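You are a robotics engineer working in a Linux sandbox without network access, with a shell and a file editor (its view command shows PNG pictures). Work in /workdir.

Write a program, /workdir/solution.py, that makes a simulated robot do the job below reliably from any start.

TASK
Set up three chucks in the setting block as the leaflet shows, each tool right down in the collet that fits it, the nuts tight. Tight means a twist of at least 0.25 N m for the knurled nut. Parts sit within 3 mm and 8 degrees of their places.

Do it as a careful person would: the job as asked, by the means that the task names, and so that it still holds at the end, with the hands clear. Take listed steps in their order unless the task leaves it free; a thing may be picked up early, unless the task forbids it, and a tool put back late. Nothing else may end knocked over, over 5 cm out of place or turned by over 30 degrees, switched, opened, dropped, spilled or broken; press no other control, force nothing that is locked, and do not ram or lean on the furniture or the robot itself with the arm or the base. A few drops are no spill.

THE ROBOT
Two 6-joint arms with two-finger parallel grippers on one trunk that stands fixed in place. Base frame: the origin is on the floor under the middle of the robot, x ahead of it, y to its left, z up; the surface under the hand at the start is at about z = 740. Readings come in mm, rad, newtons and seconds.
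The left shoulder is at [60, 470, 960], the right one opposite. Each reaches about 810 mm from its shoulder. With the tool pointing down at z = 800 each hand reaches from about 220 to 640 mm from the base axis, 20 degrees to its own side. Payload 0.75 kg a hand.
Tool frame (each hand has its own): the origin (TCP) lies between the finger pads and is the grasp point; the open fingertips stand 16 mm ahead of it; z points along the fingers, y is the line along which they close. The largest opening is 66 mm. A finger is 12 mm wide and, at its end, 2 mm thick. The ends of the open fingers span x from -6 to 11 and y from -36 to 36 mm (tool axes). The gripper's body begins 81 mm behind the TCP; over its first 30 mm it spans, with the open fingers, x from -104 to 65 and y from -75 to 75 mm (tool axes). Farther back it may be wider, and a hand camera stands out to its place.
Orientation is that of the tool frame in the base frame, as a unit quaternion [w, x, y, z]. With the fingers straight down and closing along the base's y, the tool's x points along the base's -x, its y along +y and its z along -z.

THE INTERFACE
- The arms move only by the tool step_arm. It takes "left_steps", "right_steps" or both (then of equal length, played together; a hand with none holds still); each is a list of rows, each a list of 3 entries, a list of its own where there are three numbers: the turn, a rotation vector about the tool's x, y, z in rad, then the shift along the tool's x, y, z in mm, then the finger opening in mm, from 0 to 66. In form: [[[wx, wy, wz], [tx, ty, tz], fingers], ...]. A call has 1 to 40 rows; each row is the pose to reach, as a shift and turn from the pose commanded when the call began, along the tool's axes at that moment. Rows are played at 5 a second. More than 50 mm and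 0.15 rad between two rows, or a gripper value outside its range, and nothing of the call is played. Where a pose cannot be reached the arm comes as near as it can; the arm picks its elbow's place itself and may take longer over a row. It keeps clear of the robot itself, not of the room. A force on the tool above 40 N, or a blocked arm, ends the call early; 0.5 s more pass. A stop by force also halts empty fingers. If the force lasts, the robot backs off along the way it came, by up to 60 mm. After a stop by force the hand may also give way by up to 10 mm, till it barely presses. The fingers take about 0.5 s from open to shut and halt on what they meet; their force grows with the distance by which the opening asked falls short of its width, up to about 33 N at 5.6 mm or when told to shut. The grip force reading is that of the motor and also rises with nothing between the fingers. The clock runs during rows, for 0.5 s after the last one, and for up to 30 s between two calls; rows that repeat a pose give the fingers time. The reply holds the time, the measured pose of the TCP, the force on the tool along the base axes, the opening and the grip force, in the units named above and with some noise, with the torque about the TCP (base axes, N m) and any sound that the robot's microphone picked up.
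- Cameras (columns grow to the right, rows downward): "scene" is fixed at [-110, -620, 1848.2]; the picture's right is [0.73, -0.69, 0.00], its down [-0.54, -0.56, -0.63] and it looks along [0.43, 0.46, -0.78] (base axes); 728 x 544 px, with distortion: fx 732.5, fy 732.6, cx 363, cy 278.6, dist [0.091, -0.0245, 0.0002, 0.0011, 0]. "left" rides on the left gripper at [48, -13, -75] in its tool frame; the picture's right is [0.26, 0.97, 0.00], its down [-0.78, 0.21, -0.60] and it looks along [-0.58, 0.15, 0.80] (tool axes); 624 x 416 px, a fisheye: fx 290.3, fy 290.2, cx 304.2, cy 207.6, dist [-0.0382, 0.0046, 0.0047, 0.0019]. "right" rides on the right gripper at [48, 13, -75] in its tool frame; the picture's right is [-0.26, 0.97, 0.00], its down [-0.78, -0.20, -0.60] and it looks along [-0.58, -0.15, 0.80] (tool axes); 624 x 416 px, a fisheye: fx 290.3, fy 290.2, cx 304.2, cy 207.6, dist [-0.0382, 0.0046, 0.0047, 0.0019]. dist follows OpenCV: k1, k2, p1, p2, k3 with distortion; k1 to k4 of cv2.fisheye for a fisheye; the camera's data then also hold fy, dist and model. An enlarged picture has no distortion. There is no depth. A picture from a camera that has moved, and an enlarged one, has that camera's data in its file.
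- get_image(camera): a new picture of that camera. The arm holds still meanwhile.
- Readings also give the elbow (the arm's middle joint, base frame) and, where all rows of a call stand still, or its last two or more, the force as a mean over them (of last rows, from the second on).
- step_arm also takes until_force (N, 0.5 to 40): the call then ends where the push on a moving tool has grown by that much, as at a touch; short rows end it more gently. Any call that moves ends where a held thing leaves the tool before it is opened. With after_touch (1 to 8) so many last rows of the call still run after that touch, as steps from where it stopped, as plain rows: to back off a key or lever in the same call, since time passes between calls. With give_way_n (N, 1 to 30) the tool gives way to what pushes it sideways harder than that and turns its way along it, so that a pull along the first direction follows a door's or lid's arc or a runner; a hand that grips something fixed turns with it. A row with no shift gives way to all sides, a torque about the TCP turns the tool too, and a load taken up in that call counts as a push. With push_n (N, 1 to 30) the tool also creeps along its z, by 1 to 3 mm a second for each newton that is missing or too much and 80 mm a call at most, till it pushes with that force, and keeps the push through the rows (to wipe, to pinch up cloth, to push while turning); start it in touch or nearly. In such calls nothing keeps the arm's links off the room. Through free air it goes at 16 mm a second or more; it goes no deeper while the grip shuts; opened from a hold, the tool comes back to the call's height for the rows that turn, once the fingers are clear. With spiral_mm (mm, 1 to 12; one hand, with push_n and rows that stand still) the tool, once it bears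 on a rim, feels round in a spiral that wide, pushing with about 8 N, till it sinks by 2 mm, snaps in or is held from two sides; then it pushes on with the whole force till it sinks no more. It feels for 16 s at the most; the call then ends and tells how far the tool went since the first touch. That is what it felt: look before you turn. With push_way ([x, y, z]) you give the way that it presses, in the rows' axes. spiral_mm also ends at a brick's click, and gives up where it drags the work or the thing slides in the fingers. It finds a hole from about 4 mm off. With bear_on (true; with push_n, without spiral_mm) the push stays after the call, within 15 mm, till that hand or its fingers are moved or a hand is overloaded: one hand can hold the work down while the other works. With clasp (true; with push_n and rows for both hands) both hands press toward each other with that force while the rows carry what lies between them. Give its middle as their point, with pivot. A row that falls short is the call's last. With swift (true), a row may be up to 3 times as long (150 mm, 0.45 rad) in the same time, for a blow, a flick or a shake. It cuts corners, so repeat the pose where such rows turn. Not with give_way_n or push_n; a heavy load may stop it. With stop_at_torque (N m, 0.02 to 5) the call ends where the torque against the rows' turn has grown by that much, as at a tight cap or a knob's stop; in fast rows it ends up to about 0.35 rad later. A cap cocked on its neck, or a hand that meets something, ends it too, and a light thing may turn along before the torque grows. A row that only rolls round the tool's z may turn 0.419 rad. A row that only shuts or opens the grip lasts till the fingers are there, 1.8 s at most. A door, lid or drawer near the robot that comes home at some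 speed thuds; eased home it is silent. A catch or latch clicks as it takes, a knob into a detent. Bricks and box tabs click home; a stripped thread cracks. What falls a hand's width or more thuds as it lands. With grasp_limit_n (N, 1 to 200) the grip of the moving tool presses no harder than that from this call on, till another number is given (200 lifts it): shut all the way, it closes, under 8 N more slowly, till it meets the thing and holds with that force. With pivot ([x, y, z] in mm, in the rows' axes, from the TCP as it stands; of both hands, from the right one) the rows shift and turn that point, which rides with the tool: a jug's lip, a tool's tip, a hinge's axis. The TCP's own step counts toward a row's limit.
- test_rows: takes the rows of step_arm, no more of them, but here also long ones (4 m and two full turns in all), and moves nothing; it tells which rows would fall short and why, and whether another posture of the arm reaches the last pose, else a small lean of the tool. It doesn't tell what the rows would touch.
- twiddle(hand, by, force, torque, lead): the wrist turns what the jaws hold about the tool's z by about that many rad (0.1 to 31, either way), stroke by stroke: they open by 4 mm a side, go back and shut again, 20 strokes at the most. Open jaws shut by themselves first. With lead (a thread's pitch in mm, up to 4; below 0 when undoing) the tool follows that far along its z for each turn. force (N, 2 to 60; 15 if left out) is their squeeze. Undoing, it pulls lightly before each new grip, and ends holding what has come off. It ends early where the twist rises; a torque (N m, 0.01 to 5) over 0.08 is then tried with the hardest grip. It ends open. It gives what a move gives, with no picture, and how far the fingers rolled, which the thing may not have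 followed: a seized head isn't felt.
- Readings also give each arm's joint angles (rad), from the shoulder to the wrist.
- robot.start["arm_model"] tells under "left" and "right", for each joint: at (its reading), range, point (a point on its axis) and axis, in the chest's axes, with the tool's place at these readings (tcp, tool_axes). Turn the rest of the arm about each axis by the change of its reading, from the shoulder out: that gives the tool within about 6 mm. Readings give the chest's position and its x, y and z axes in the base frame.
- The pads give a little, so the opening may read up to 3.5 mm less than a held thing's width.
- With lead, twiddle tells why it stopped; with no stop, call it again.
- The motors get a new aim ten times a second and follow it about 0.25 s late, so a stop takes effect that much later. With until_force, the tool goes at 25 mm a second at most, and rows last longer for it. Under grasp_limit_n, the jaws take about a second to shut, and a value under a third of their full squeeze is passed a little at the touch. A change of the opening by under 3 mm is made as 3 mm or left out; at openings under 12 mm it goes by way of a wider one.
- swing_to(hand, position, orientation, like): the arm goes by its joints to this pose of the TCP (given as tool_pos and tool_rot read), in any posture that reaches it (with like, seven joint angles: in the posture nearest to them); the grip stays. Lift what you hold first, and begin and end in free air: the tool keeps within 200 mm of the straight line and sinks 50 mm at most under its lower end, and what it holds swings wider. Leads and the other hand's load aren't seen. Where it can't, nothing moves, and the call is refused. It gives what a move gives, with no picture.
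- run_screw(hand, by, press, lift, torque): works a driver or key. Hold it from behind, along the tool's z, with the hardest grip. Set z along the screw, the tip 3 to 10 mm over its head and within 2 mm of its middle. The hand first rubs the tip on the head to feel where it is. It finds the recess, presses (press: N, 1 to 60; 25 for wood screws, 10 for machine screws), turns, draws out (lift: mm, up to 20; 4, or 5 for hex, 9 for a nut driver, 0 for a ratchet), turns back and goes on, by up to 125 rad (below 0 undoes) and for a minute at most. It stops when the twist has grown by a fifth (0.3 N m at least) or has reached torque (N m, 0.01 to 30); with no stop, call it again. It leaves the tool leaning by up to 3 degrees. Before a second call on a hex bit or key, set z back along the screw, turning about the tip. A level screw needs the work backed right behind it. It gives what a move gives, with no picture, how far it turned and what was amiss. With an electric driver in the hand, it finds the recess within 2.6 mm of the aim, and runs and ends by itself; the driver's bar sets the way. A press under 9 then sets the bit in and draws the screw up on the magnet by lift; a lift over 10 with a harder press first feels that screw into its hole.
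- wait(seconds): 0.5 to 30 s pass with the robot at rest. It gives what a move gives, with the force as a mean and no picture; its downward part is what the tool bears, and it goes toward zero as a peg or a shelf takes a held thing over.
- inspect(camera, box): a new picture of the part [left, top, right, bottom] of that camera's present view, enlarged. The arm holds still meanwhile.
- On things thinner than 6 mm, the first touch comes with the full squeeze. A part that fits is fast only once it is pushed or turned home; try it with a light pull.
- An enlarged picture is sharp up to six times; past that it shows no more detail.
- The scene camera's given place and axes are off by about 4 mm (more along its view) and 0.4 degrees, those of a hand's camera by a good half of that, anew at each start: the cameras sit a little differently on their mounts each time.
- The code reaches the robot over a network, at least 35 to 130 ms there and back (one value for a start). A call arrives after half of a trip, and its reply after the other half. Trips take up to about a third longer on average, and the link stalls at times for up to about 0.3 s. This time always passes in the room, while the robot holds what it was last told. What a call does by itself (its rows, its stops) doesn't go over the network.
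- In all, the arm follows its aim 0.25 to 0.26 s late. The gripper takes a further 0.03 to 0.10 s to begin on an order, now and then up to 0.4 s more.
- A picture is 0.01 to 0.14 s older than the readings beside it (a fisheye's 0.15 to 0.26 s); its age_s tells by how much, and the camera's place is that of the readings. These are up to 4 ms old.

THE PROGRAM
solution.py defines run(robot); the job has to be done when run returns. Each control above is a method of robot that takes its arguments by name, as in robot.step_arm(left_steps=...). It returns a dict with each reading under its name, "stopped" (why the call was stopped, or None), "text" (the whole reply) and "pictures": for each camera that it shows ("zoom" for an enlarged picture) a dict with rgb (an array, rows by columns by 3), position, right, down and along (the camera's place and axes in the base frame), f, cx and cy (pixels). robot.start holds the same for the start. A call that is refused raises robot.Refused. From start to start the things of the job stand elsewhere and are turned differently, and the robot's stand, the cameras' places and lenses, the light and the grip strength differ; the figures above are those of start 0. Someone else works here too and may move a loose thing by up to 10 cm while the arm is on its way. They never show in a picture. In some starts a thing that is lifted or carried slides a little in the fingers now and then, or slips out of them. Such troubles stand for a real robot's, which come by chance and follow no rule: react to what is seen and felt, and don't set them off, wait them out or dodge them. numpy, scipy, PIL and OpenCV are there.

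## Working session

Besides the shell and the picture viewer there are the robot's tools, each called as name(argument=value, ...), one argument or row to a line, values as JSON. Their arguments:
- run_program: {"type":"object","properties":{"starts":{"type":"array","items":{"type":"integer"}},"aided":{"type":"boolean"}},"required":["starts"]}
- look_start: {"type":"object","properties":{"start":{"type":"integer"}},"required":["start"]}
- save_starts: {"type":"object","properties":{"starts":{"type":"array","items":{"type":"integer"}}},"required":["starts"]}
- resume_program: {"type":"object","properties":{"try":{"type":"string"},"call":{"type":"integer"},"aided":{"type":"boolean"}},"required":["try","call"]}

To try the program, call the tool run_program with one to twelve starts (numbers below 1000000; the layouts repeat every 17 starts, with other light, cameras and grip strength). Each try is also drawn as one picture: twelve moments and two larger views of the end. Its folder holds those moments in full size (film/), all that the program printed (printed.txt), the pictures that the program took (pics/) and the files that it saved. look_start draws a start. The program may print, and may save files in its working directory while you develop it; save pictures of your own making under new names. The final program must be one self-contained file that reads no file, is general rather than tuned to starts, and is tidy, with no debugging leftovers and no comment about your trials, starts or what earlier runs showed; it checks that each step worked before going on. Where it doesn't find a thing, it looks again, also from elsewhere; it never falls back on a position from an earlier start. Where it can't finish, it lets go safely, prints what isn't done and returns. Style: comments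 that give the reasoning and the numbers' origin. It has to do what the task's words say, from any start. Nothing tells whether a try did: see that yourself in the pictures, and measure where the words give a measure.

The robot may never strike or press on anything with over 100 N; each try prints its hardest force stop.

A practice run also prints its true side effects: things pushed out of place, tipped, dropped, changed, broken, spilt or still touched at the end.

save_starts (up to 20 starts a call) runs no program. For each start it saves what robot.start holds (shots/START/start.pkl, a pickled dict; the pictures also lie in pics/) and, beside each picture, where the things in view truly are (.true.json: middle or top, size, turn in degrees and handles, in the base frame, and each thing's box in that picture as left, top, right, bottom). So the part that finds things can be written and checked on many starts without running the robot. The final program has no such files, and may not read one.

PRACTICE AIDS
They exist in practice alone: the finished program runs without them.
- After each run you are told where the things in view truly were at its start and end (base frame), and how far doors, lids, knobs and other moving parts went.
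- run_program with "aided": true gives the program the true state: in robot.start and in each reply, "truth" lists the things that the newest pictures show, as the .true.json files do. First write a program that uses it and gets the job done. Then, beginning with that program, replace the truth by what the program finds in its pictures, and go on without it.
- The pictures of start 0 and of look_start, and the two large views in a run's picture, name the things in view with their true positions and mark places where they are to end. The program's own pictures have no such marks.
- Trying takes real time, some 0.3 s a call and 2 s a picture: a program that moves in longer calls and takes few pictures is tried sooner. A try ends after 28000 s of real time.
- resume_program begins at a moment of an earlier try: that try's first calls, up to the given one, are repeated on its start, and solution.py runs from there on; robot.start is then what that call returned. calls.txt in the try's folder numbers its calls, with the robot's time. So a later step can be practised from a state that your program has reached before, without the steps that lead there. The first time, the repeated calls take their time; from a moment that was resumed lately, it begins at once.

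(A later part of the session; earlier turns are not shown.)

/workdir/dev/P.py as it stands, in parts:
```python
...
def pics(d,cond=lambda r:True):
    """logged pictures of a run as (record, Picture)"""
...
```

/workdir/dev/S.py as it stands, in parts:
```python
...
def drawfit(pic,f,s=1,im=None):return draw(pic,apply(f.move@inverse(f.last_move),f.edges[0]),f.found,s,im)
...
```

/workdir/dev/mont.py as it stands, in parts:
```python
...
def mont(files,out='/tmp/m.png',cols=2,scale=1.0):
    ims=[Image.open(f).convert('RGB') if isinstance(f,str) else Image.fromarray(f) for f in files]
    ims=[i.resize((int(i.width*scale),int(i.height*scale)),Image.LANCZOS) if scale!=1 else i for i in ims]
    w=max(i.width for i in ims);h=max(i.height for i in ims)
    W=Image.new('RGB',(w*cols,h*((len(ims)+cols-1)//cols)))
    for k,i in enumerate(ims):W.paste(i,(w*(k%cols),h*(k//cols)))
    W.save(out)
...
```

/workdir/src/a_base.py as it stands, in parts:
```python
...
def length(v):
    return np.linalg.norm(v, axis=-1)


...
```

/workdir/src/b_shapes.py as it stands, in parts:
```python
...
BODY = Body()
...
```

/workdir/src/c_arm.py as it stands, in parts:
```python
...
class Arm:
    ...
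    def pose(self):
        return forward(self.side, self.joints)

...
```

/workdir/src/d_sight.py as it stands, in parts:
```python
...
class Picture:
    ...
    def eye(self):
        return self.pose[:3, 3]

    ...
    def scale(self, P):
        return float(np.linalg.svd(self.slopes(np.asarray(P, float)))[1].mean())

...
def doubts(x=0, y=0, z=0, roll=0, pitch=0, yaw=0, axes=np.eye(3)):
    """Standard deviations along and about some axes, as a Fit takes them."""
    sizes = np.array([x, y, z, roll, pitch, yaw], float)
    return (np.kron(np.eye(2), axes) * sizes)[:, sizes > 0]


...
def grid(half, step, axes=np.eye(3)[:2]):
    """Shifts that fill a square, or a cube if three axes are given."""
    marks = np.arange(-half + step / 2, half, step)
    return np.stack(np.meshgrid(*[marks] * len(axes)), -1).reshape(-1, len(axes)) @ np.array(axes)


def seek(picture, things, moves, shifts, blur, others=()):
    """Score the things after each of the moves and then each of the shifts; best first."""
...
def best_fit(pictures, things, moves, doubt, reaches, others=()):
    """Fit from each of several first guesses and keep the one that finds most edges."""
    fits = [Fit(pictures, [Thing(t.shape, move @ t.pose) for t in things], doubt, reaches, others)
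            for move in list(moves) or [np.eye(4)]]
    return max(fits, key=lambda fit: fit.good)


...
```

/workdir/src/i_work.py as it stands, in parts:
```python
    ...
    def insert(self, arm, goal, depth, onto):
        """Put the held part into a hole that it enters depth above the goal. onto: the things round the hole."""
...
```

```bash
cd /workdir; cat src/e_survey.py src/f_plan.py
```

```text
# -------------------------------------------------------------------- survey

# The part of the bench that the arms can work on.
BENCH_LOW, BENCH_HIGH = np.array([210.0, -490.0]), np.array([690.0, 390.0])
BENCH_CORNERS = np.array([(x, y, z) for x in (BENCH_LOW[0], BENCH_HIGH[0])
                          for y in (BENCH_LOW[1], BENCH_HIGH[1]) for z in (TABLE, TABLE + 70)])
# The tool block's three holes: along it, and how high their floors are.
TOOL_HOLES = [frame(p=(0, y, 6)) for y in (-55, 0, 55)]


class Survey:
    """Finds things anywhere on the bench in one picture."""

    CELL = 40.0

    def __init__(self, picture):
        self.picture = picture
        spots = self.spots(12.0)
        spots = spots[picture.shows(picture.project(spots))]
        self.grain = Grain(picture, picture.scale(spots.mean(0)))
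        # Most of the bench is bare, so the median is its colour in this light.
        self.bare = np.median(self.colours(spots), 0)

    @staticmethod
    def spots(step):
        x, y = (np.arange(a + step / 2, b, step) for a, b in zip(BENCH_LOW, BENCH_HIGH))
        return np.stack(np.meshgrid(x, y, [TABLE], indexing="ij"), -1)[:, :, 0]

    def colours(self, P):
        return 2 * np.log(self.picture.sample(self.picture.soft, self.picture.project(P)))

    def tone(self, P):
        """Lightness and warmth (red over blue) at points, as logs against the bare bench."""
        colour = self.colours(P) - self.bare
        return colour.mean(-1), colour[..., 0] - colour[..., 2]

    def looks_right(self, thing):
        """Tell steel, black, wood and the grey block apart; edges alone can mistake them."""
        shape = thing.shape
        if isinstance(shape, Slab):
            top = np.c_[grid(0.4, 0.1, np.eye(2)) * shape.half * 2, np.full(64, shape.height)]
            warmth = np.median(self.tone(apply(thing.pose, top))[1])
            return warmth < -0.2 if shape is BLOCK else warmth > 0.15
        P = apply(thing.pose, shape.points * [0.85, 0.85, 1])
        light, warmth = np.median(self.tone(P), 1)
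        if shape in (NUT, TOOLS[2]):
            return light < -0.6
        return warmth > 0.3 if shape is TOOLS[1] else light > -0.75 and warmth < 0.3

    def places(self, group, poses, low, high, step):
        """The best place of a group of things in each cell and pose, best first."""
        picture, shifts, found = self.picture, grid(self.CELL / 2, step), []
        spots = self.spots(self.CELL).reshape(-1, 3)
        wanted = ((spots[:, :2] > np.array(low) - self.CELL / 2) & (spots[:, :2] < np.array(high) + self.CELL / 2))
        for spot in spots[wanted.all(1) & picture.shows(picture.project(spots))]:
            for pose in poses:
                pose = shifted(pose, spot)
                E = picture.edges_of([Thing(t.shape, pose @ t.pose) for t in group])
                if len(E) >= 15:
                    scores = self.grain.score(E, shifts)
                    found.append((scores.max(), shifted(pose, shifts[scores.argmax()])))
        return [pose for _, pose in sorted(found, key=lambda f: -f[0])]

    def slab(self, shape, yaws, known, riders=()):
        """Find a block by its colour first and then by its edges and those of its riders."""
        spots = self.spots(10.0) + shape.height * UP
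        warmth = self.tone(spots)[1]
        likely = self.picture.shows(self.picture.project(spots)) & (warmth < -0.2 if shape is BLOCK else warmth > 0.15)
        group = [Thing(shape, np.eye(4))] + list(riders)
        # A block is narrow: a wide field of its colour is something else.
        likely = likely.astype(np.float32)
        peak = cv2.blur(likely, (5, 5)) - cv2.blur(likely, (25, 25))
        fits = []
        for cell in np.unique((spots[peak > 0.35][:, :2] - BENCH_LOW) // self.CELL, axis=0):
            middle = BENCH_LOW + (cell + 0.5) * self.CELL
            if all(thing.distance(np.r_[middle, TABLE + 20]) > 0 for thing in known):
                pose = self.places(group, [standing(0, 0, 0, a) for a in yaws], middle, middle, 2.5)[:1]
                fits += [Fit([self.picture], [Thing(t.shape, T @ t.pose) for t in group],
                             doubts(4, 4, yaw=0.04), (4, 2, 1, 1), known) for T in pose]
        for fit in sorted(fits, key=lambda f: -f.good):
            thing = Thing(shape, fit.poses[0])
            # The riders only stand in for the real tools, so many of their edges are missed.
            if fit.share > (0.3 if riders else 0.5) and self.looks_right(thing):
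                return thing
        return None

    def tools_in(self, tool_block):
        """The tools in the block's holes: a red band, a gold flute or black tells which."""
        colour = np.array([self.colours(apply(tool_block.pose @ hole, grid(2, 1, np.eye(3)) + (0, 0, 62))).mean(0)
                           for hole in TOOL_HOLES]) - self.bare
        black = int(colour.max(1).argmin())
        red, gold = sorted(set(range(3)) - {black}, key=lambda k: colour[k, 1] - colour[k, 2])
        return [Thing(shape, tool_block.pose @ TOOL_HOLES[k]) for shape, k in zip(TOOLS, (red, gold, black))]

    def parts(self, shapes, count, known, poses=(np.eye(4),), low=BENCH_LOW, high=BENCH_HIGH):
        """Up to count new parts of these like shapes, each as the shape that fits it best."""
        found = []
        doubt = doubts(4, 4, yaw=0.1 * (len(poses) > 1))
        for pose in self.places([Thing(shapes[len(shapes) // 2], np.eye(4))], poses, low, high, 2.0)[:30]:
            if has_room(Thing(shapes[0], pose), known):
                fits = [Fit([self.picture], [Thing(s, pose)], doubt, (2, 1, 1), known) for s in shapes]
                fit = max(fits, key=lambda f: f.good)
                thing = Thing(fit.things[0].shape, fit.poses[0])
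                if fit.share > 0.55 and self.looks_right(thing):
                    found.append((fit.share, thing))
        chosen = []
        for _, thing in sorted(found, key=lambda f: -f[0]):
            if len(chosen) < count and has_room(thing, chosen):
                chosen.append(thing)
        return chosen


def bore_of(picture, collet):
    """The radius of a collet's bore; its edge shows 0.6 mm farther out, on the chamfer."""
    radii = np.arange(4.5, 9.6, 0.25)
    grain = Grain(picture, 0.25 * picture.scale(collet.middle))
    scores = [grain.score(apply(collet.pose, round_edges(r, 39, 30)), grid(0.75, 0.5)).max() for r in radii]
    return radii[np.argmax(np.convolve(scores, np.ones(3), "same"))] - 0.6


def yaw_scores(picture, body, others, yaws):
    """How well a body's shank agrees with a picture, turned by each of the yaws."""
    grain, scores = Grain(picture, 0.3 * picture.scale(body.middle)), []
    for yaw in yaws:
        turned = Thing(BODY, body.pose @ standing(0, 0, 0, yaw))
        E = picture.edges_of([turned], others)
        E = E[apply(inverse(turned.pose), E[:, 2])[:, 2] < BODY.SHANK_LENGTH - 1]
        scores.append(grain.score(E, grid(0.75, 0.5)).max() * len(E) / (len(E) + 10) if len(E) else 0.0)
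    return np.array(scores)


def has_room(thing, others):
    P = apply(thing.pose, np.vstack([thing.shape.points, thing.shape.points * [0.5, 0.5, 1]]))
    return all(other.distance(P).min() > -4 and length(other.middle - thing.middle) > 24 for other in others)


class Leaflets:
    """The sheets that lean behind the work, their feet at x = foot."""

    LEAN = 63 * DEG

    def __init__(self, foot):
        self.foot = foot

    def distance(self, P):
        return (self.foot - P[..., 0]) * np.sin(self.LEAN) + (P[..., 2] - TABLE) * np.cos(self.LEAN)


class Clutter(Leaflets):
    """Whatever else stands on the bench: all that isn't bare, and the leaflets behind."""

    STEP = 4.0
    HEIGHT = 38.0         # the neighbouring kits' nearest things are lower than this

    def __init__(self, survey, block, known):
        picture, spots = survey.picture, survey.spots(self.STEP)
        light, warmth = survey.tone(spots)
        hidden = ~picture.unhidden(spots.reshape(-1, 3), known).reshape(light.shape)
        seen = picture.shows(picture.project(spots)) & ~cv2.dilate(np.uint8(hidden), np.ones((7, 7))).astype(bool)
        bare = seen & (np.abs(warmth) < 0.17) & (light > -0.9) & (light < 0.35)
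        front = np.flatnonzero(bare.mean(1) > 0.15)[0]
        foreign = cv2.morphologyEx(np.uint8(seen & ~bare), cv2.MORPH_OPEN, np.ones((3, 3)))
        foreign[:front + 4] = 0
        self.gaps = cv2.distanceTransform(1 - foreign, cv2.DIST_L2, 5) * self.STEP
        # The leaflet's foot is where the bare bench ends behind the block.
        x, y = block.pose[:2, 3]
        behind = (spots[:, 0, 0] > x + 100)[:, None] & (np.abs(spots[0, :, 1] - y) < 150)
        covered = np.flatnonzero((foreign * behind).sum(1) > 0.5 * (seen * behind).sum(1) + 5)
        super().__init__(spots[covered[0], 0, 0] - self.STEP if len(covered) else BENCH_HIGH[0])

    def distance(self, P):
        cell = np.clip((P[..., :2] - BENCH_LOW) // self.STEP, 0, np.array(self.gaps.shape) - 1).astype(int)
        beside, above = self.gaps[cell[..., 0], cell[..., 1]] - self.STEP / 2, P[..., 2] - TABLE - self.HEIGHT
        return np.minimum(np.maximum(beside, above), super().distance(P))


# ------------------------------------------------------------------ planning

CASE_POINTS = Gripper.case_points()


class Bench:
    """All that the hand has to keep clear of."""

    FAR = 25.0            # clearances beyond this are all the same

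    def __init__(self, things, clutter=None):
        self.things, self.clutter = list(things), clutter

    def besides(self, *things):
        return [t for t in self.things if t not in things]

    def distance(self, P, without=()):
        found = np.minimum(P[:, 2] - TABLE, self.FAR)
        if self.clutter:
            found = np.minimum(found, self.clutter.distance(P))
        things = [t for t in self.things if t not in without and t.in_hand is None]
        low = np.flatnonzero(P[:, 2] < TABLE + 150 + self.FAR)
        Q = P[low]
        for thing in things:
            reach = np.hypot(thing.shape.radius, thing.shape.height / 2) + self.FAR
            near = low[((Q - thing.middle) ** 2).sum(1) < reach ** 2]
            found[near] = np.minimum(found[near], thing.distance(P[near]))
        return found

    def clearance(self, poses, points, without=()):
        """For each pose, the least distance of some points in its frame from anything."""
        found = [np.zeros(0)]
        for first in range(0, len(poses), 200):
            T = poses[first:first + 200]
            P = points @ np.swapaxes(T[:, :3, :3], 1, 2) + T[:, None, :3, 3]
            found.append(self.distance(P.reshape(-1, 3), without).reshape(len(T), -1).min(1))
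        return np.concatenate(found)

    def hand_clearance(self, poses, opening, without=()):
        # The case is less well known than the fingers, and thin things can poke between its points.
        return np.minimum(self.clearance(poses, Gripper(opening).finger_points(), without),
                          self.clearance(poses, CASE_POINTS, without) - 4)

    def awkwardness(self, side, tools, opening, rise, without=()):
        """A cost for working at each of the tool poses and rising from it; infinite where it can't be done."""
        room = np.min([joint_room(backward(side, shifted(tools, up * UP))) for up in (0, rise / 2, rise)], 0)
        clear = np.zeros(room.shape)
        # Heights are known better than places, and the fingertips work close above things.
        clear[room > 0] = self.hand_clearance(shifted(tools[room > 0], 4 * UP), opening, without)
        # The straighter the elbow and the flatter the hand, the more the hand scatters and yields.
        straight = np.maximum(1.3 - backward(side, tools)[..., 2], 0)
        cost = (3 * np.maximum(1 - room / 0.25, 0) ** 2 + 5 * np.maximum(1 - clear / 10, 0) ** 2
                + 1.5 * straight ** 2 + 0.3 * (np.arccos(-tools[..., 2, 2].clip(-1, 1)) / (30 * DEG) - 0.8) ** 2)
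        return np.where(clear > 3, cost, np.inf)

    def route(self, arm, goal):
        """Legs of joint angles to the goal: up by the shoulder as far as needed, across, down."""
        start, held = arm.joints, arm.held
        lifts = np.array([0, 0.04, 0.08, 0.14, 0.22, 0.32])
        for up, down in sorted(((a, b) for a in lifts for b in lifts), key=sum):
            corners = [start, start - [0, up, 0, 0, 0, 0], goal - [0, down, 0, 0, 0, 0], goal]
            legs = [np.linspace(a, b, 2 + int(np.abs(b - a).max() / 0.02))
                    for a, b in zip(corners, corners[1:]) if np.any(a != b)]
            poses = forward(arm.side, np.concatenate(legs))
            room = self.hand_clearance(poses, arm.gap)
            if held:
                room = np.minimum(room, self.clearance(poses, apply(held.in_hand, held.shape.points)))
            # Near its ends a route may be as tight as they are; on the way the arm trails by up to 12 mm.
            way = np.r_[0, np.cumsum(length(np.diff(poses[:, :3, 3], axis=0)))]
            wanted = np.minimum(np.minimum(room[0] + 0.2 * way, room[-1] + 0.2 * (way[-1] - way)) - 1.5, 15)
            if (room >= wanted).all():
                return legs
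        raise Trouble("no free way for the %s arm" % arm.side)

    def travel(self, arm, goal, opening=None):
        for leg in self.route(arm, goal):
            if arm.glide(leg, speed=150 if arm.held else 220, opening=opening):
                raise Trouble("the %s arm was stopped: %s" % (arm.side, arm.reply["stopped"]))


def park_joints(side):
    """Beside the trunk, out of the scene camera's way and of the other arm's."""
    sign = 1 if side == "left" else -1
    return backward(side, frame(hand_axes(-sign * 60 * DEG, 0), (130, sign * 230, 1080)))


class Hold:
    """How a shape is gripped: the point z of its axis lies ahead of the TCP, between the pads."""

    HEADINGS, TILTS = np.arange(0, 360, 5) * DEG, np.arange(0, 71, 5) * DEG

    def __init__(self, z, ahead, width, rise=40.0):
        self.z, self.ahead, self.width, self.rise = z, ahead, width, rise
        self.opening = min(width + 16.0, WIDE_OPEN)

    def grasp(self, heading, tilt):
        """The tool's pose in the part's frame. The pads' middle is 2.5 mm off the tool's z."""
        return frame(hand_axes(heading, tilt), (0, 0, self.z)) @ frame(p=(-2.5, 0, -self.ahead))

    @property
    def grasps(self):
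        return self.grasp(*np.meshgrid(self.HEADINGS, self.TILTS))


# The heights keep the fingertips some 3 mm above the bench, the block or the collet.
HOLDS = {BODY: Hold(49, 4, 42), NUT: Hold(12.5, 9, 50),
         TOOLS[0]: Hold(68, 4, 13, 48), TOOLS[1]: Hold(72, 4, 14, 48), TOOLS[2]: Hold(70, 4, 20, 48)}
HOLDS.update({shape: Hold(32, 9, 32) for shape in COLLETS})
```

```bash
cd /workdir; cat src/g_calibrate.py src/h_job.py src/i_work.py
```

```text
# --------------------------------------------------------------- calibration

# Standard deviations of Arm.error: joint offsets, then the camera's seat (shift, turn).
ARM_DOUBT = np.r_[0.015, 0.015, 0.02, 0.04, 0.04, 0.04, 2, 2, 2, 0.004, 0.004, 0.004]


def view_joints(arm, bench, point, count):
    """Postures, as unlike as may be, from which the hand camera sees a point past the fingers."""
    bearing = np.arctan2(*(point - SHOULDER[arm.side])[1::-1])
    heading, tilt, roll, far = (v.ravel() for v in np.meshgrid(
        np.arange(-60, 61, 15) * DEG, np.arange(0, 61, 10) * DEG, np.array([-30, 0, 30]) * DEG, [220, 270, 340]))
    R = hand_axes(bearing + heading, tilt) @ spin(2, roll)
    poses = frame(R, point - R @ arm.seat[:3, 3] - far[:, None] * (R @ unit(np.array([-0.1, 0, 1]))))
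    q = backward(arm.side, poses)
    fine = joint_room(q) > 0.12
    fine[fine] = bench.hand_clearance(poses[fine], WIDE_OPEN) > 20
    q, far = q[fine], far[fine]
    if len(q) < count:
        raise Trouble("the %s arm has no view of the block" % arm.side)
    chosen = [int(np.argmin(length(q - q.mean(0)) + far / 100))]
    while len(chosen) < count:
        chosen.append(int(np.argmax(length(q[:, None] - q[chosen]).min(1) * 220 / far)))
    return q[chosen]


class Sighting:
    """The setting block as one hand picture shows it."""

    def __init__(self, arm, picture, block, slack):
        self.arm, self.picture = arm, picture
        sight = unit(block.middle - picture.eye)
        across = np.linalg.svd(sight[None])[2][1:]
        rolls = [motion(np.r_[0, 0, 0, a * sight], block.middle) for a in np.arange(-4, 5) * 2 * DEG]
        self.fit(block, seek(picture, [block], rolls, grid(slack, 2, across), 1.2)[:3], (5, 3, 2, 1, 0.6))

    def fit(self, block, moves, reaches):
        picture = self.picture
        fit = best_fit([picture], [block], moves, doubts(10, 10, 10, 0.06, 0.06, 0.06), reaches)
        self.sound = fit.share > 0.6 and fit.good > 40
        self.seen = inverse(picture.pose) @ fit.poses[0] @ frame(p=(0, 0, BLOCK.height / 2))
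        # Besides the fit's own doubt, the arm's links yield by some tenths of a mm.
        scatter = np.diag(np.repeat([0.25, 0.001], 3) ** 2)
        self.root = np.linalg.cholesky(np.linalg.inv(np.linalg.inv(fit.information + 1e-6 * np.eye(6)) + scatter)).T

    def misfit(self, error, block_pose):
        return self.root @ difference(self.arm.camera(self.picture.read, error) @ self.seen,
                                      block_pose @ frame(p=(0, 0, BLOCK.height / 2)))


def adjust(arms, block, guess, sightings):
    """Set the arms' errors and the block's pose so that all sightings agree."""
    def unpacked(u):
        errors = {arm: u[3 + 12 * k:15 + 12 * k] * ARM_DOUBT for k, arm in enumerate(arms)}
        return errors, guess @ standing(10 * u[0], 10 * u[1], 0, 0.02 * u[2])

    def misfits(u):
        errors, pose = unpacked(u)
        return np.concatenate([u] + [s.misfit(errors[s.arm], pose) for s in sightings if s.sound])

    errors, block.pose = unpacked(least_squares(misfits, np.zeros(3 + 12 * len(arms)), loss="soft_l1", f_scale=2.5).x)
    for arm in arms:
        arm.error = errors[arm]


def calibrate(arms, block):
    """Learn where the hands truly are from their pictures of the bolted block."""
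    # Nothing else is known yet: keep above the tallest tool and short of the leaflet.
    bench = Bench([Thing(Slab("bench", 2000, 2000, 115), standing(500, 0))], Leaflets(block.pose[0, 3] + 110))
    guess, sightings = block.pose, []
    for arm in arms:
        own = []
        for q in view_joints(arm, bench, block.middle, 12):
            bench.travel(arm, q)
            own.append(Sighting(arm, arm.eye.take(), block, 24 if any(s.sound for s in own) else 60))
            adjust(arms, block, guess, sightings + own)
            if sum(s.sound for s in own) == 7:
                break
        if sum(s.sound for s in own) < 4:
            raise Trouble("the %s hand's camera does not find the setting block" % arm.side)
        sightings += own
        bench.travel(arm, park_joints(arm.side))
    for s in sightings:
        s.picture.pose = s.arm.camera(s.picture.read)
        s.fit(block, (), (2, 1, 0.6))
    adjust(arms, block, guess, sightings)
    return sightings


# ----------------------------------------------------------------------- job

class Job:
    def __init__(self, robot):
        self.robot = robot
        self.arms = [Arm(robot, side) for side in ("right", "left")]
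        self.scene = Camera(robot)

    def prepare(self):
        for arm in self.arms:
            arm.swing(park_joints(arm.side))
        self.block = Survey(self.scene.take()).slab(BLOCK, np.arange(-12, 13, 2) * DEG, [])
        self.sightings = calibrate(self.arms, self.block)
        self.align_scene()
        self.survey()

    def align_scene(self):
        """Correct the scene camera's place so that it sees the block where the hands do."""
        view, block = self.scene.view, self.block
        picture = self.scene.take(block.shape.outline(block.shape.height)[:, 0] @ block.pose[:3, :3].T + block.pose[:3, 3], 25)
        moves = seek(picture, [block], [np.eye(4)], grid(30, 1.5), 1.0)
        fit = Fit([picture], [block], doubts(3, 3, 5, 0.005, 0.005, 0.005, view.pose[:3, :3]), (), pivot=view.eye)
        start = np.linalg.lstsq(fit.doubt[:3, :3], moves[0][:3, 3], rcond=None)[0]
        fit = Fit([picture], [block], fit.doubt, (3, 2, 1, 0.6), pivot=view.eye, start=np.r_[start, 0, 0, 0])
        view.pose = inverse(fit.move) @ view.pose
        self.scene_fit = fit

    def survey(self):
        survey = Survey(self.scene.mosaic(BENCH_CORNERS, 1.6))
        known = [self.block]
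        yaws = np.arange(0, 180, 3) * DEG
        self.tool_block = survey.slab(TOOL_BLOCK, yaws, known, [Thing(TOOLS[1], hole) for hole in TOOL_HOLES])
        known += [self.tool_block] + survey.tools_in(self.tool_block)
        known += [survey.slab(CHUCK_BLOCK, yaws, known)]
        for shapes in ([NUT], [BODY], COLLETS):
            known += survey.parts(shapes, 3, known)
        self.bench = Bench(known, Clutter(survey, self.block, known))
        collets = [t for t in known if t.shape in COLLETS]
        bores = []
        for collet in collets:
            picture = self.scene.take(collet.middle[None])
            collet.pose = Fit([picture], [collet], doubts(2, 2, 1), (1.5, 1, 0.6), self.bench.besides(collet)).poses[0]
            bores.append(bore_of(picture, collet))
        for shape, k in zip(COLLETS, np.argsort(bores)):
            collets[k].shape = shape

    # ----------------------------------------------------------------- looking

    def locate(self, arm, part, slack):
        """Find a resting part in the hand's picture, within slack of where it is thought to be."""
        others = self.bench.besides(part)
        picture = arm.eye.take(apply(part.pose, part.shape.points), slack + 3)
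        moves = seek(picture, [part], [np.eye(4)], grid(slack, 0.7), 0.5, others)
        fit = best_fit([picture], [part], moves, doubts(2, 2, 0.4, 0.004, 0.004), (1.5, 1, 0.5, 0.4), others)
        if fit.share < 0.6:
            return False
        part.pose = fit.poses[0]
        if part.shape is BODY:
            self.read_yaw(picture, part)
        return True

    def read_yaw(self, picture, body):
        others = self.bench.besides(body)
        yaws = np.arange(0, 180, 3) * DEG
        scores = yaw_scores(picture, body, others, yaws)
        best = yaws[scores.argmax()]
        rival = scores[np.abs(wrapped(yaws - best, np.pi)) > 15 * DEG].max()
        say("yaw", round((yaw_of(body.pose) + best) / DEG % 180), "%.3f %.3f" % (scores.max(), rival))
        if scores.max() > 0.1 and scores.max() > 1.12 * rival:
            body.pose = body.pose @ standing(0, 0, 0, wrapped(best, np.pi))
            body.pose = Fit([picture], [body], doubts(0.3, 0.3, 0.3, 0.002, 0.002, 0.04), (1, 0.5, 0.4), others).poses[0]
            body.yaw_known = True

    def look_in_hand(self, arm, also=np.zeros((0, 3)), fresh=False):
        """Measure how the part sits in the fingers; the picture also takes in some points."""
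        part, axes = arm.held, arm.pose[:3, :3]
        part.pose = arm.held_pose
        picture = arm.eye.take(np.vstack([apply(part.pose, part.shape.points), also]), 3)
        part.pose = arm.held_pose
        # Between flat pads a part can only slide along them and swivel about the line that joins them.
        doubt = doubts(1, 2 if fresh else 0.2, 1, 0.01 if fresh else 0.002, 0.02, 0.01 if fresh else 0.002, axes)
        if part.shape is BODY:
            doubt = np.hstack([doubt, doubts(yaw=0.05 if fresh else 0.01, axes=part.pose[:3, :3])])
        fit = Fit([picture], [part], doubt, (2, 1, 0.5, 0.4) if fresh else (1, 0.5, 0.4),
                  self.bench.besides(part), pivot=arm.pose[:3, 3])
        part.pose = fit.poses[0]
        if part.shape is BODY and not part.yaw_known:
            self.read_yaw(picture, part)
        say("in hand", difference(inverse(arm.pose) @ part.pose, part.in_hand) * [1, 1, 1, 57, 57, 57], fit.good, fit.seen)
        part.in_hand = inverse(arm.pose) @ part.pose
        return picture

    # ------------------------------------------------------- picking, carrying

    def best_grasp(self, part, goal, rise, prefer=None):
        """The arm and the grasp that suit both the part's place and its goal, and their cost."""
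        hold, bench, found = HOLDS[part.shape], self.bench, []
        for arm in self.arms:
            here = bench.awkwardness(arm.side, part.pose @ hold.grasps, hold.opening, hold.rise)
            there = bench.awkwardness(arm.side, goal @ hold.grasps, hold.opening, rise, [part])
            if part.yaw_known:
                there = np.minimum(there, np.roll(there, len(hold.HEADINGS) // 2, 1))
            else:
                there = there.min(1, keepdims=True)
            # A grasp that doesn't suit the goal still serves to set the part down elsewhere.
            cost = here + np.minimum(1.5 * there, self.DETOUR)
            t, h = np.unravel_index(cost.argmin(), cost.shape)
            found.append((cost[t, h], arm, hold.grasps[t, h]))
        return min(found, key=lambda f: f[0])

    DETOUR = 8.0

    def clear_for(self, arm):
        for other in self.arms:
            if other is not arm and np.abs(other.joints - park_joints(other.side)).max() > 0.1:
                self.bench.travel(other, park_joints(other.side))

    def pick(self, part, goal, rise):
        hold = HOLDS[part.shape]
        for attempt in range(4):
            known = part.yaw_known
            cost, arm, grasp = self.best_grasp(part, goal, rise)
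            if not np.isfinite(cost):
                raise Trouble("no hand can take the " + part.shape.name)
            tool = part.pose @ grasp
            say("pick", part.shape.name, part.pose[:3, 3], arm.side, "cost %.1f tilt %.0f" % (cost, np.arccos(-tool[2, 2]) / DEG))
            self.clear_for(arm)
            self.bench.travel(arm, backward(arm.side, shifted(tool, hold.rise * UP)), hold.opening)
            for slack in (10, 3, 3):
                before = part.pose[:3, 3]
                if not self.locate(arm, part, slack):
                    raise Trouble("lost sight of the " + part.shape.name)
                tool = shifted(tool, part.pose[:3, 3] - before)
                miss = (tool[:3, 3] - arm.pose[:3, 3])
                say("seen", part.pose[:3, 3] - before, "miss", miss)
                if length(miss) < 2.5 or part.yaw_known != known:
                    break
                arm.glide(arm.line(tool), speed=60)
            if part.yaw_known != known:
                if miss[2] > -20:
                    arm.glide(arm.line(shifted(tool, hold.rise * UP)), speed=100)
                continue
            arm.grip(0)
            say("gap", arm.gap)
            part.in_hand, arm.held = inverse(arm.pose) @ part.pose, part
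            self.look_in_hand(arm, fresh=True)
            arm.glide(arm.line(shifted(arm.pose, hold.rise * UP)), speed=80)
            if part.shape is BODY and not part.yaw_known:
                self.look_in_hand(arm)
            return arm
        raise Trouble("could not take the " + part.shape.name)

    def best_turn(self, arm, goal, rise, keyed):
        """The goal, turned about its axis as suits the hand, and the cost."""
        part = arm.held
        goals = goal @ frame(spin(2, np.array([0, np.pi]) if keyed else Hold.HEADINGS))
        cost = self.bench.awkwardness(arm.side, arm.holding_at(goals), HOLDS[part.shape].opening, rise)
        return cost.min(), goals[cost.argmin()]

    def lower(self, arm, goal, touch, most):
        """Lower the held part to a pose in short steps, pushing with up to most newtons where it
        is held up; it touches nothing above the height touch. Returns how far it stays above."""
        push, lowest = 0.0, np.inf
        for _ in range(60):
            left = arm.held_pose[2, 3] - goal[2, 3]
            say("  lower", difference(arm.held_pose, goal) * [1, 1, 1, 57, 57, 57], push, arm.force)
            if left < 0.7 or push > most:
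                break
            push = max(push - 2, 0) if left < lowest - 1 else push + 1.5 * (left < touch + 1)
            lowest = min(lowest, left)
            step = shifted(goal, (left - 3) * UP)
            if arm.follow([backward(arm.side, arm.holding_at(step))], free=left > touch + 6, push=push):
                raise Trouble("stopped: %s" % arm.reply["stopped"])
        return left

    def let_go(self, arm, rise):
        part = arm.held
        part.pose, part.in_hand, arm.held = arm.held_pose, None, None
        arm.relax(HOLDS[part.shape].opening)
        arm.glide(arm.line(shifted(arm.pose, rise * UP)), speed=80)

    def insert(self, arm, goal, depth, onto):
        """Put the held part into a hole that it enters depth above the goal. onto: the things round the hole."""
        part = arm.held
        self.bench.travel(arm, backward(arm.side, arm.holding_at(shifted(goal, (depth + 20) * UP))))
        seen = goal
        for attempt in range(8):
            arm.glide(arm.line(arm.holding_at(shifted(seen, (depth + 9) * UP))), speed=50)
            picture = self.look_in_hand(arm, apply(goal, round_edges(24, depth, 4)[:, 0]))
            fit = Fit([picture], onto, doubts(2, 2, 0.5, 0.002, 0.002, 0.004), (2, 1, 0.5, 0.4),
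                      self.bench.besides(*onto), pivot=goal[:3, 3])
            seen = fit.move @ goal
            say("target", fit.doubt @ fit.u * [1, 1, 1, 57, 57, 57], fit.good, fit.seen)
            sketch(picture, [fit], "hover")
            left = self.lower(arm, seen, depth, 6)
            if left < depth - 5:
                return left
        raise Trouble("the %s does not go in" % part.shape.name)

    def socket(self, k):
        """The pose of a body that is home in socket k."""
        return self.block.pose @ frame(p=(0, BLOCK.SOCKETS[k], BLOCK.height - BODY.SHANK_LENGTH))
```

```bash
cd /workdir; cat dev/hooks.py dev/build.py dev/xlib.py dev/x7.py dev/S.py dev/P.py; cat /tmp/t2.py
```

```text
# ---- dev hooks
import pickle, time, io, base64, zlib, traceback
np.set_printoptions(precision=2,suppress=True,linewidth=200)
_OUT=[None];_T0=time.time()
class Counted:
    def __init__(s,r,n=0):s._r=r;s.n=n;s.start=r.start;s.Refused=r.Refused;s.clock=0;s.truth=r.start.get('truth')
    def __getattr__(s,k):
        f=getattr(s._r,k)
        def g(**kw):
            s.n+=1;x=f(**kw);s.clock=x.get('clock',s.clock);s.truth=x.get('truth',s.truth);return x
        return g
R=[None]
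def say(*a):
    if _OUT[0] is None:_OUT[0]=open('out.txt','w')
    print('[%d %.0f]'%(R[0].n,R[0].clock) if R[0] else '',*a,file=_OUT[0],flush=True)
def _consts():
    d={s.name:s for s in [BODY,NUT,BLOCK,TOOL_BLOCK,CHUCK_BLOCK]+COLLETS+TOOLS};return d
class _P(pickle.Pickler):
    def persistent_id(s,o):
        if isinstance(o,Counted):return 'robot'
        if isinstance(o,(Lathe,Slab)) and _consts().get(o.name) is o:return o.name
        if isinstance(o,np.ndarray) and o.size>100000:return 'big'
        if isinstance(o,type) and globals().get(o.__name__) is o and o.__module__==Arm.__module__:return 'cls:'+o.__name__
        return None
    def reducer_override(s,o):
        if type(o).__module__==Arm.__module__ and not isinstance(o,type) and hasattr(o,'__dict__') and not callable(o):
            return object.__new__,(type(o),),o.__dict__
        return NotImplemented
class _U(pickle.Unpickler):
    def persistent_load(s,k):
        return R[0] if k=='robot' else None if k=='big' else globals()[k[4:]] if k.startswith('cls:') else _consts()[k]
def checkpoint(job,name):
    b=io.BytesIO();_P(b).dump((R[0].n if R[0] else 0,job));open('cp_%s.pkl'%name,'wb').write(b.getvalue());say('checkpoint',name)
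def restore(data):
    n,job=_U(io.BytesIO(data)).load()
    if R[0]:R[0].n=n
    return job
def sketch(pic,fits,name,s=1):
    im=cv2.resize((255*(pic.rgb/255.)**.8).astype(np.uint8),None,fx=s,fy=s,interpolation=cv2.INTER_CUBIC)
    for f in fits:
        if not f.seen:continue
        E=apply(f.move@inverse(f.last_move),f.edges[0])
        for u,g in zip(pic.project(E),f.found):
            if np.abs(u).max()<3000:cv2.polylines(im,[(((u[1:4]+.5)*s-.5)*16).astype(np.int32)],False,(0,255,0) if g else (255,0,0),1,cv2.LINE_AA,4)
    cv2.imwrite('s%03d_%s.jpg'%(R[0].n if R[0] else 0,name),im[...,::-1])
_imp=Fit.improve
def _improve(s,*a):
    s.last_move=s.move;return _imp(s,*a)
Fit.improve=_improve
LOG=[];PICS=[]
_play=Arm.play
def _play2(s,aims,opening=None,**o):
    r0=s.read.copy();x=_play(s,aims,opening,**o)
    LOG.append(dict(n=R[0].n,t=R[0].clock,side=s.side,aim=s.aim.copy(),read=s.read.copy(),r0=r0,dir=s.direction.copy(),F=s.force,T=s.torque,gap=s.gap,w=s.held.shape.weight if s.held else 0,stop=x,err=s.error.copy(),rows=len(aims),lag=s.expected_lag(s.read,s.direction),tag=TAG[0]))
    return x
TAG=['']
Arm.play=_play2
_dev=Camera.develop
def _dev2(s,data):
    p=_dev(s,data)
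    if R[0]:
        J=JOB[0];th=[(t.shape.name,t.pose if t.in_hand is None else [a for a in J.arms if a.held is t][0].pose@t.in_hand,t.in_hand is not None) for t in J.bench.things] if J and hasattr(J,'bench') else []
        PICS.append(dict(n=R[0].n,cam=s.name,pose=p.pose.copy(),tool=s.arm.pose if s.arm else None,gap=s.arm.gap if s.arm else 0,things=th,key=(round(data['cx'],1),round(data['cy'],1),int(data['rgb'][::16,::16].sum())),tag=TAG[0]))
    return p
Camera.develop=_dev2
JOB=[None]
def run(robot):
    R[0]=robot=Counted(robot)
    JOB[0]=job=restore(CP) if CP else Job(robot)
    try:main(job)
    except Exception:say(traceback.format_exc())
    finally:pickle.dump(dict(log=LOG,pics=PICS),open('log.pkl','wb'));say('real',time.time()-_T0)
import sys,glob,base64,zlib
def build(extra=None,cp=None,out='/workdir/solution.py',dev=True):
    s=''.join(open(f).read() for f in sorted(glob.glob('/workdir/src/*.py')))
    if dev:s+='\n\n'+open('/workdir/dev/hooks.py').read()
    if cp:s+='\nCP=zlib.decompress(base64.b64decode(%r))\n'%base64.b64encode(zlib.compress(open(cp,'rb').read()))
    elif dev:s+='\nCP=None\n'
    for e in extra or ():s+='\n\n'+open(e).read()
    open(out,'w').write(s.rstrip()+'\n');compile(s,'solution.py','exec')
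if __name__=='__main__':
    a=sys.argv[1:]
    if a and a[0]=='final':build(dev=False)
    else:build([x for x in a if x.endswith('.py')],([x for x in a if x.endswith('.pkl')]+[None])[0])
def d6(A,B):return difference(A,B)*[1,1,1,1/DEG,1/DEG,1/DEG]
def inhand(job,arm,pic,part,sz=(1,.3,1,.003,.02,.003),yaw=.02,reaches=(1,.5,.4)):
    part.pose=arm.pose@part.in_hand
    D=np.hstack([doubts(*sz,axes=arm.pose[:3,:3]),doubts(yaw=yaw,axes=part.pose[:3,:3])])
    f=Fit([pic],[part],D,reaches,job.bench.besides(part),pivot=arm.pose[:3,3]);new=inverse(arm.pose)@f.poses[0]
    say(' inhand',d6(new,part.in_hand),f.good,f.seen);part.in_hand=new;part.pose=f.poses[0];return f
def target(job,pic,things,reaches=(2,1,.5,.4),pivot=None):
    f=Fit([pic],things,doubts(2,2,2,.003,.003,.005),reaches,job.bench.besides(*things),pivot=pivot)
    say(' target',(f.doubt@f.u)*[1,1,1,1/DEG,1/DEG,1/DEG],f.good,f.seen,np.sqrt(np.diag(f.covariance))[:3]*2);return f
def tool_for(part,pose):return pose@inverse(part.in_hand)
def main(job):
    if not CP:
        job.prepare();del job.sightings,job.scene_fit;checkpoint(job,'prep')
    B=job.bench;job.stacks=[[],[],[]]
    bodies=sorted([t for t in B.things if t.shape is BODY],key=lambda t:-t.pose[1,3])
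    def put(k,part,z,depth,stop=0):
        seat=shifted(job.socket(k),z*UP);goal=shifted(seat,stop*UP)
        arm=job.pick(part,goal,depth+20)
        c,goal=job.best_turn(arm,goal,depth+20,part.shape is BODY);say('turn cost',c)
        if not np.isfinite(c):raise Trouble('relay')
        left=job.insert(arm,goal,depth,[job.block]+job.stacks[k]);job.let_go(arm,40)
        part.pose=shifted(goal,-stop*UP)
        pic=arm.eye.take(apply(part.pose,part.shape.points),8)
        g=Fit([pic],[job.block]+job.stacks[k],doubts(2,2,.5,.002,.002,.004),(2,1,.5,.4),[part],pivot=goal[:3,3]);pic.pose=inverse(g.move)@pic.pose
        oth=B.besides(part);mv=seek(pic,[part],[np.eye(4)],np.arange(-12,12,.4)[:,None]*UP,.4,oth)
        f=best_fit([pic],[part],mv,doubts(.5,.5,2,.02,.02),(1.5,1,.5,.4),oth);sketch(pic,[f],'seated')
        say('SEATED',part.shape.name,left,d6(f.poses[0],part.pose),f.good,f.seen);job.stacks[k].append(part);checkpoint(job,'%s%d'%(part.shape.name.split()[-1],k))
    for k in range(3):put(k,bodies[k],0,32)
    for k in range(3):put(k,[t for t in B.things if t.shape is COLLETS[k]][0],38,20,8)
    for k in range(3):put(k,[t for t in B.things if t.shape is TOOLS[k]][0],38,40)
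import sys,glob,json,pickle,time
sys.path.insert(0,'/workdir/dev')
exec(compile(''.join(open(f).read() for f in sorted(glob.glob('/workdir/src/*.py')))+open('/workdir/dev/hooks.py').read(),'src','exec'))
from mont import mont
def loadpic(path,pose=None):
    c=json.load(open(path.replace('.png','.json')));c['rgb']=cv2.imread(path)[...,::-1].copy()
    return Picture(c,stated_camera(c) if pose is None else pose)
def draw(pic,E,good=None,s=1,im=None,gamma=.8):
    if im is None:im=cv2.resize((255*(pic.rgb/255.)**gamma).astype(np.uint8),None,fx=s,fy=s,interpolation=cv2.INTER_CUBIC)
    for i,u in enumerate(pic.project(E)):
        if np.abs(u).max()<3000:cv2.polylines(im,[(((u[1:4]+.5)*s-.5)*16).astype(np.int32)],False,(0,255,0) if good is None or good[i] else (255,0,0),1,cv2.LINE_AA,4)
    return im
def drawfit(pic,f,s=1,im=None):return draw(pic,apply(f.move@inverse(f.last_move),f.edges[0]),f.found,s,im)
def crop(im,u,w,h):
    u=np.int32(u);return cv2.getRectSubPix(im,(w,h),(float(u[0]),float(u[1])))
def loadcp(f):return restore(open(f,'rb').read())
def truths(s):
    T={}
    for f in glob.glob('/workdir/shots/%d/pics/*.true.json'%(s%17)):
        for t in json.load(open(f))['things']:T[(t['name'],tuple(t['centre']))]=t
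    return list(T.values())
SHAPES={s.name:s for s in [BODY,NUT,BLOCK,TOOL_BLOCK,CHUCK_BLOCK]+COLLETS+TOOLS}
from S import *
def pics(d,cond=lambda r:True):
    """logged pictures of a run as (record, Picture)"""
    P=[r for r in pickle.load(open(d+'/log.pkl','rb'))['pics']];F={}
    for f in glob.glob(d+'/pics/*.json'):
        if 'true' in f:continue
        c=json.load(open(f));F.setdefault((round(c['cx'],1),round(c['cy'],1)),[]).append(f)
    for r in P:
        if not cond(r):continue
        for f in F.get(r['key'][:2],[]):
            rgb=cv2.imread(f.replace('.json','.png'))[...,::-1].copy()
            if int(rgb[::16,::16].sum())==r['key'][2]:
                c=json.load(open(f));c['rgb']=rgb;hand=r['cam']!='scene'
                th=[Thing(SHAPES[n],T) for n,T,h in r['things'] if n in SHAPES];r['held']=([t for t,x in zip(th,r['things']) if x[2]]+[None])[0];r['T']=th;r['file']=f
                yield r,Picture(c,r['pose'],[Thing(Gripper(r['gap']),r['tool'])] if hand else [],1.1 if hand and c.get('model')!='fisheye' else .7);break
import sys;sys.path.insert(0,'dev')
from P import *
o=[]
for s in(17,21):
  for r,p in pics('runs/020_start%d'%s,lambda r:r['cam']!='scene' and r['things']):
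    t=min([t for t in r['T'] if t.shape is BODY],key=lambda t:length(t.middle-r['tool'][:3,3]));o.append(draw(p,p.edges_of([t],r['T'])))
mont(o[:8],cols=4,scale=.65)
```

```bash
cd /workdir; cat runs/020_start21/out.txt | cut -c1-200; cat > /tmp/t3.py <<'E'
import sys;sys.path.insert(0,'dev')
from P import *
o=[]
for r,p in pics('runs/020_start21',lambda r:r['cam']!='scene' and r['things']):
    t=min([t for t in r['T'] if t.shape is BODY],key=lambda t:length(t.middle-r['tool'][:3,3]))
    oth=[x for x in r['T'] if x is not t]
    print(t.pose[:3,3],p.scale(t.middle))
    mv=seek(p,[t],[np.eye(4)],grid(10,.7),.5,oth);print(mv[0][:3,3])
    for dz in(.4,3):
        f=best_fit([p],[t],mv,doubts(2,2,dz,.004,.004),(1.5,1,.5,.4),oth);print(f.doubt@f.u,f.good,f.seen);o.append(drawfit(p,f))
mont(o,cols=2,scale=1.2)
E
python3 /tmp/t3.py
```

```text
[52 120] checkpoint prep
[52 120] pick chuck body [499.25 309.05 740.  ] left cost 0.7 tilt 20
[54 136] Traceback (most recent call last):
  File "solution.py", line 1525, in run
    try:main(job)
        ~~~~^^^^^
  File "solution.py", line 1561, in main
    for k in range(3):put(k,bodies[k],0,32)
                      ~~~^^^^^^^^^^^^^^^^^^
  File "solution.py", line 1551, in put
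    arm=job.pick(part,goal,depth+20)
  File "solution.py", line 1383, in pick
    raise Trouble("lost sight of the " + part.shape.name)
<run_path>.Trouble: lost sight of the chuck body

[54 136] real 124.39105916023254
[499.25 309.05 740.  ] 6.380662859829877
[-3.35  0.15  0.  ]
[ 0.51  0.47 -0.12  0.   -0.    0.  ] 66 113
[ 0.97  1.52 -2.69  0.   -0.    0.  ] 93 112
```

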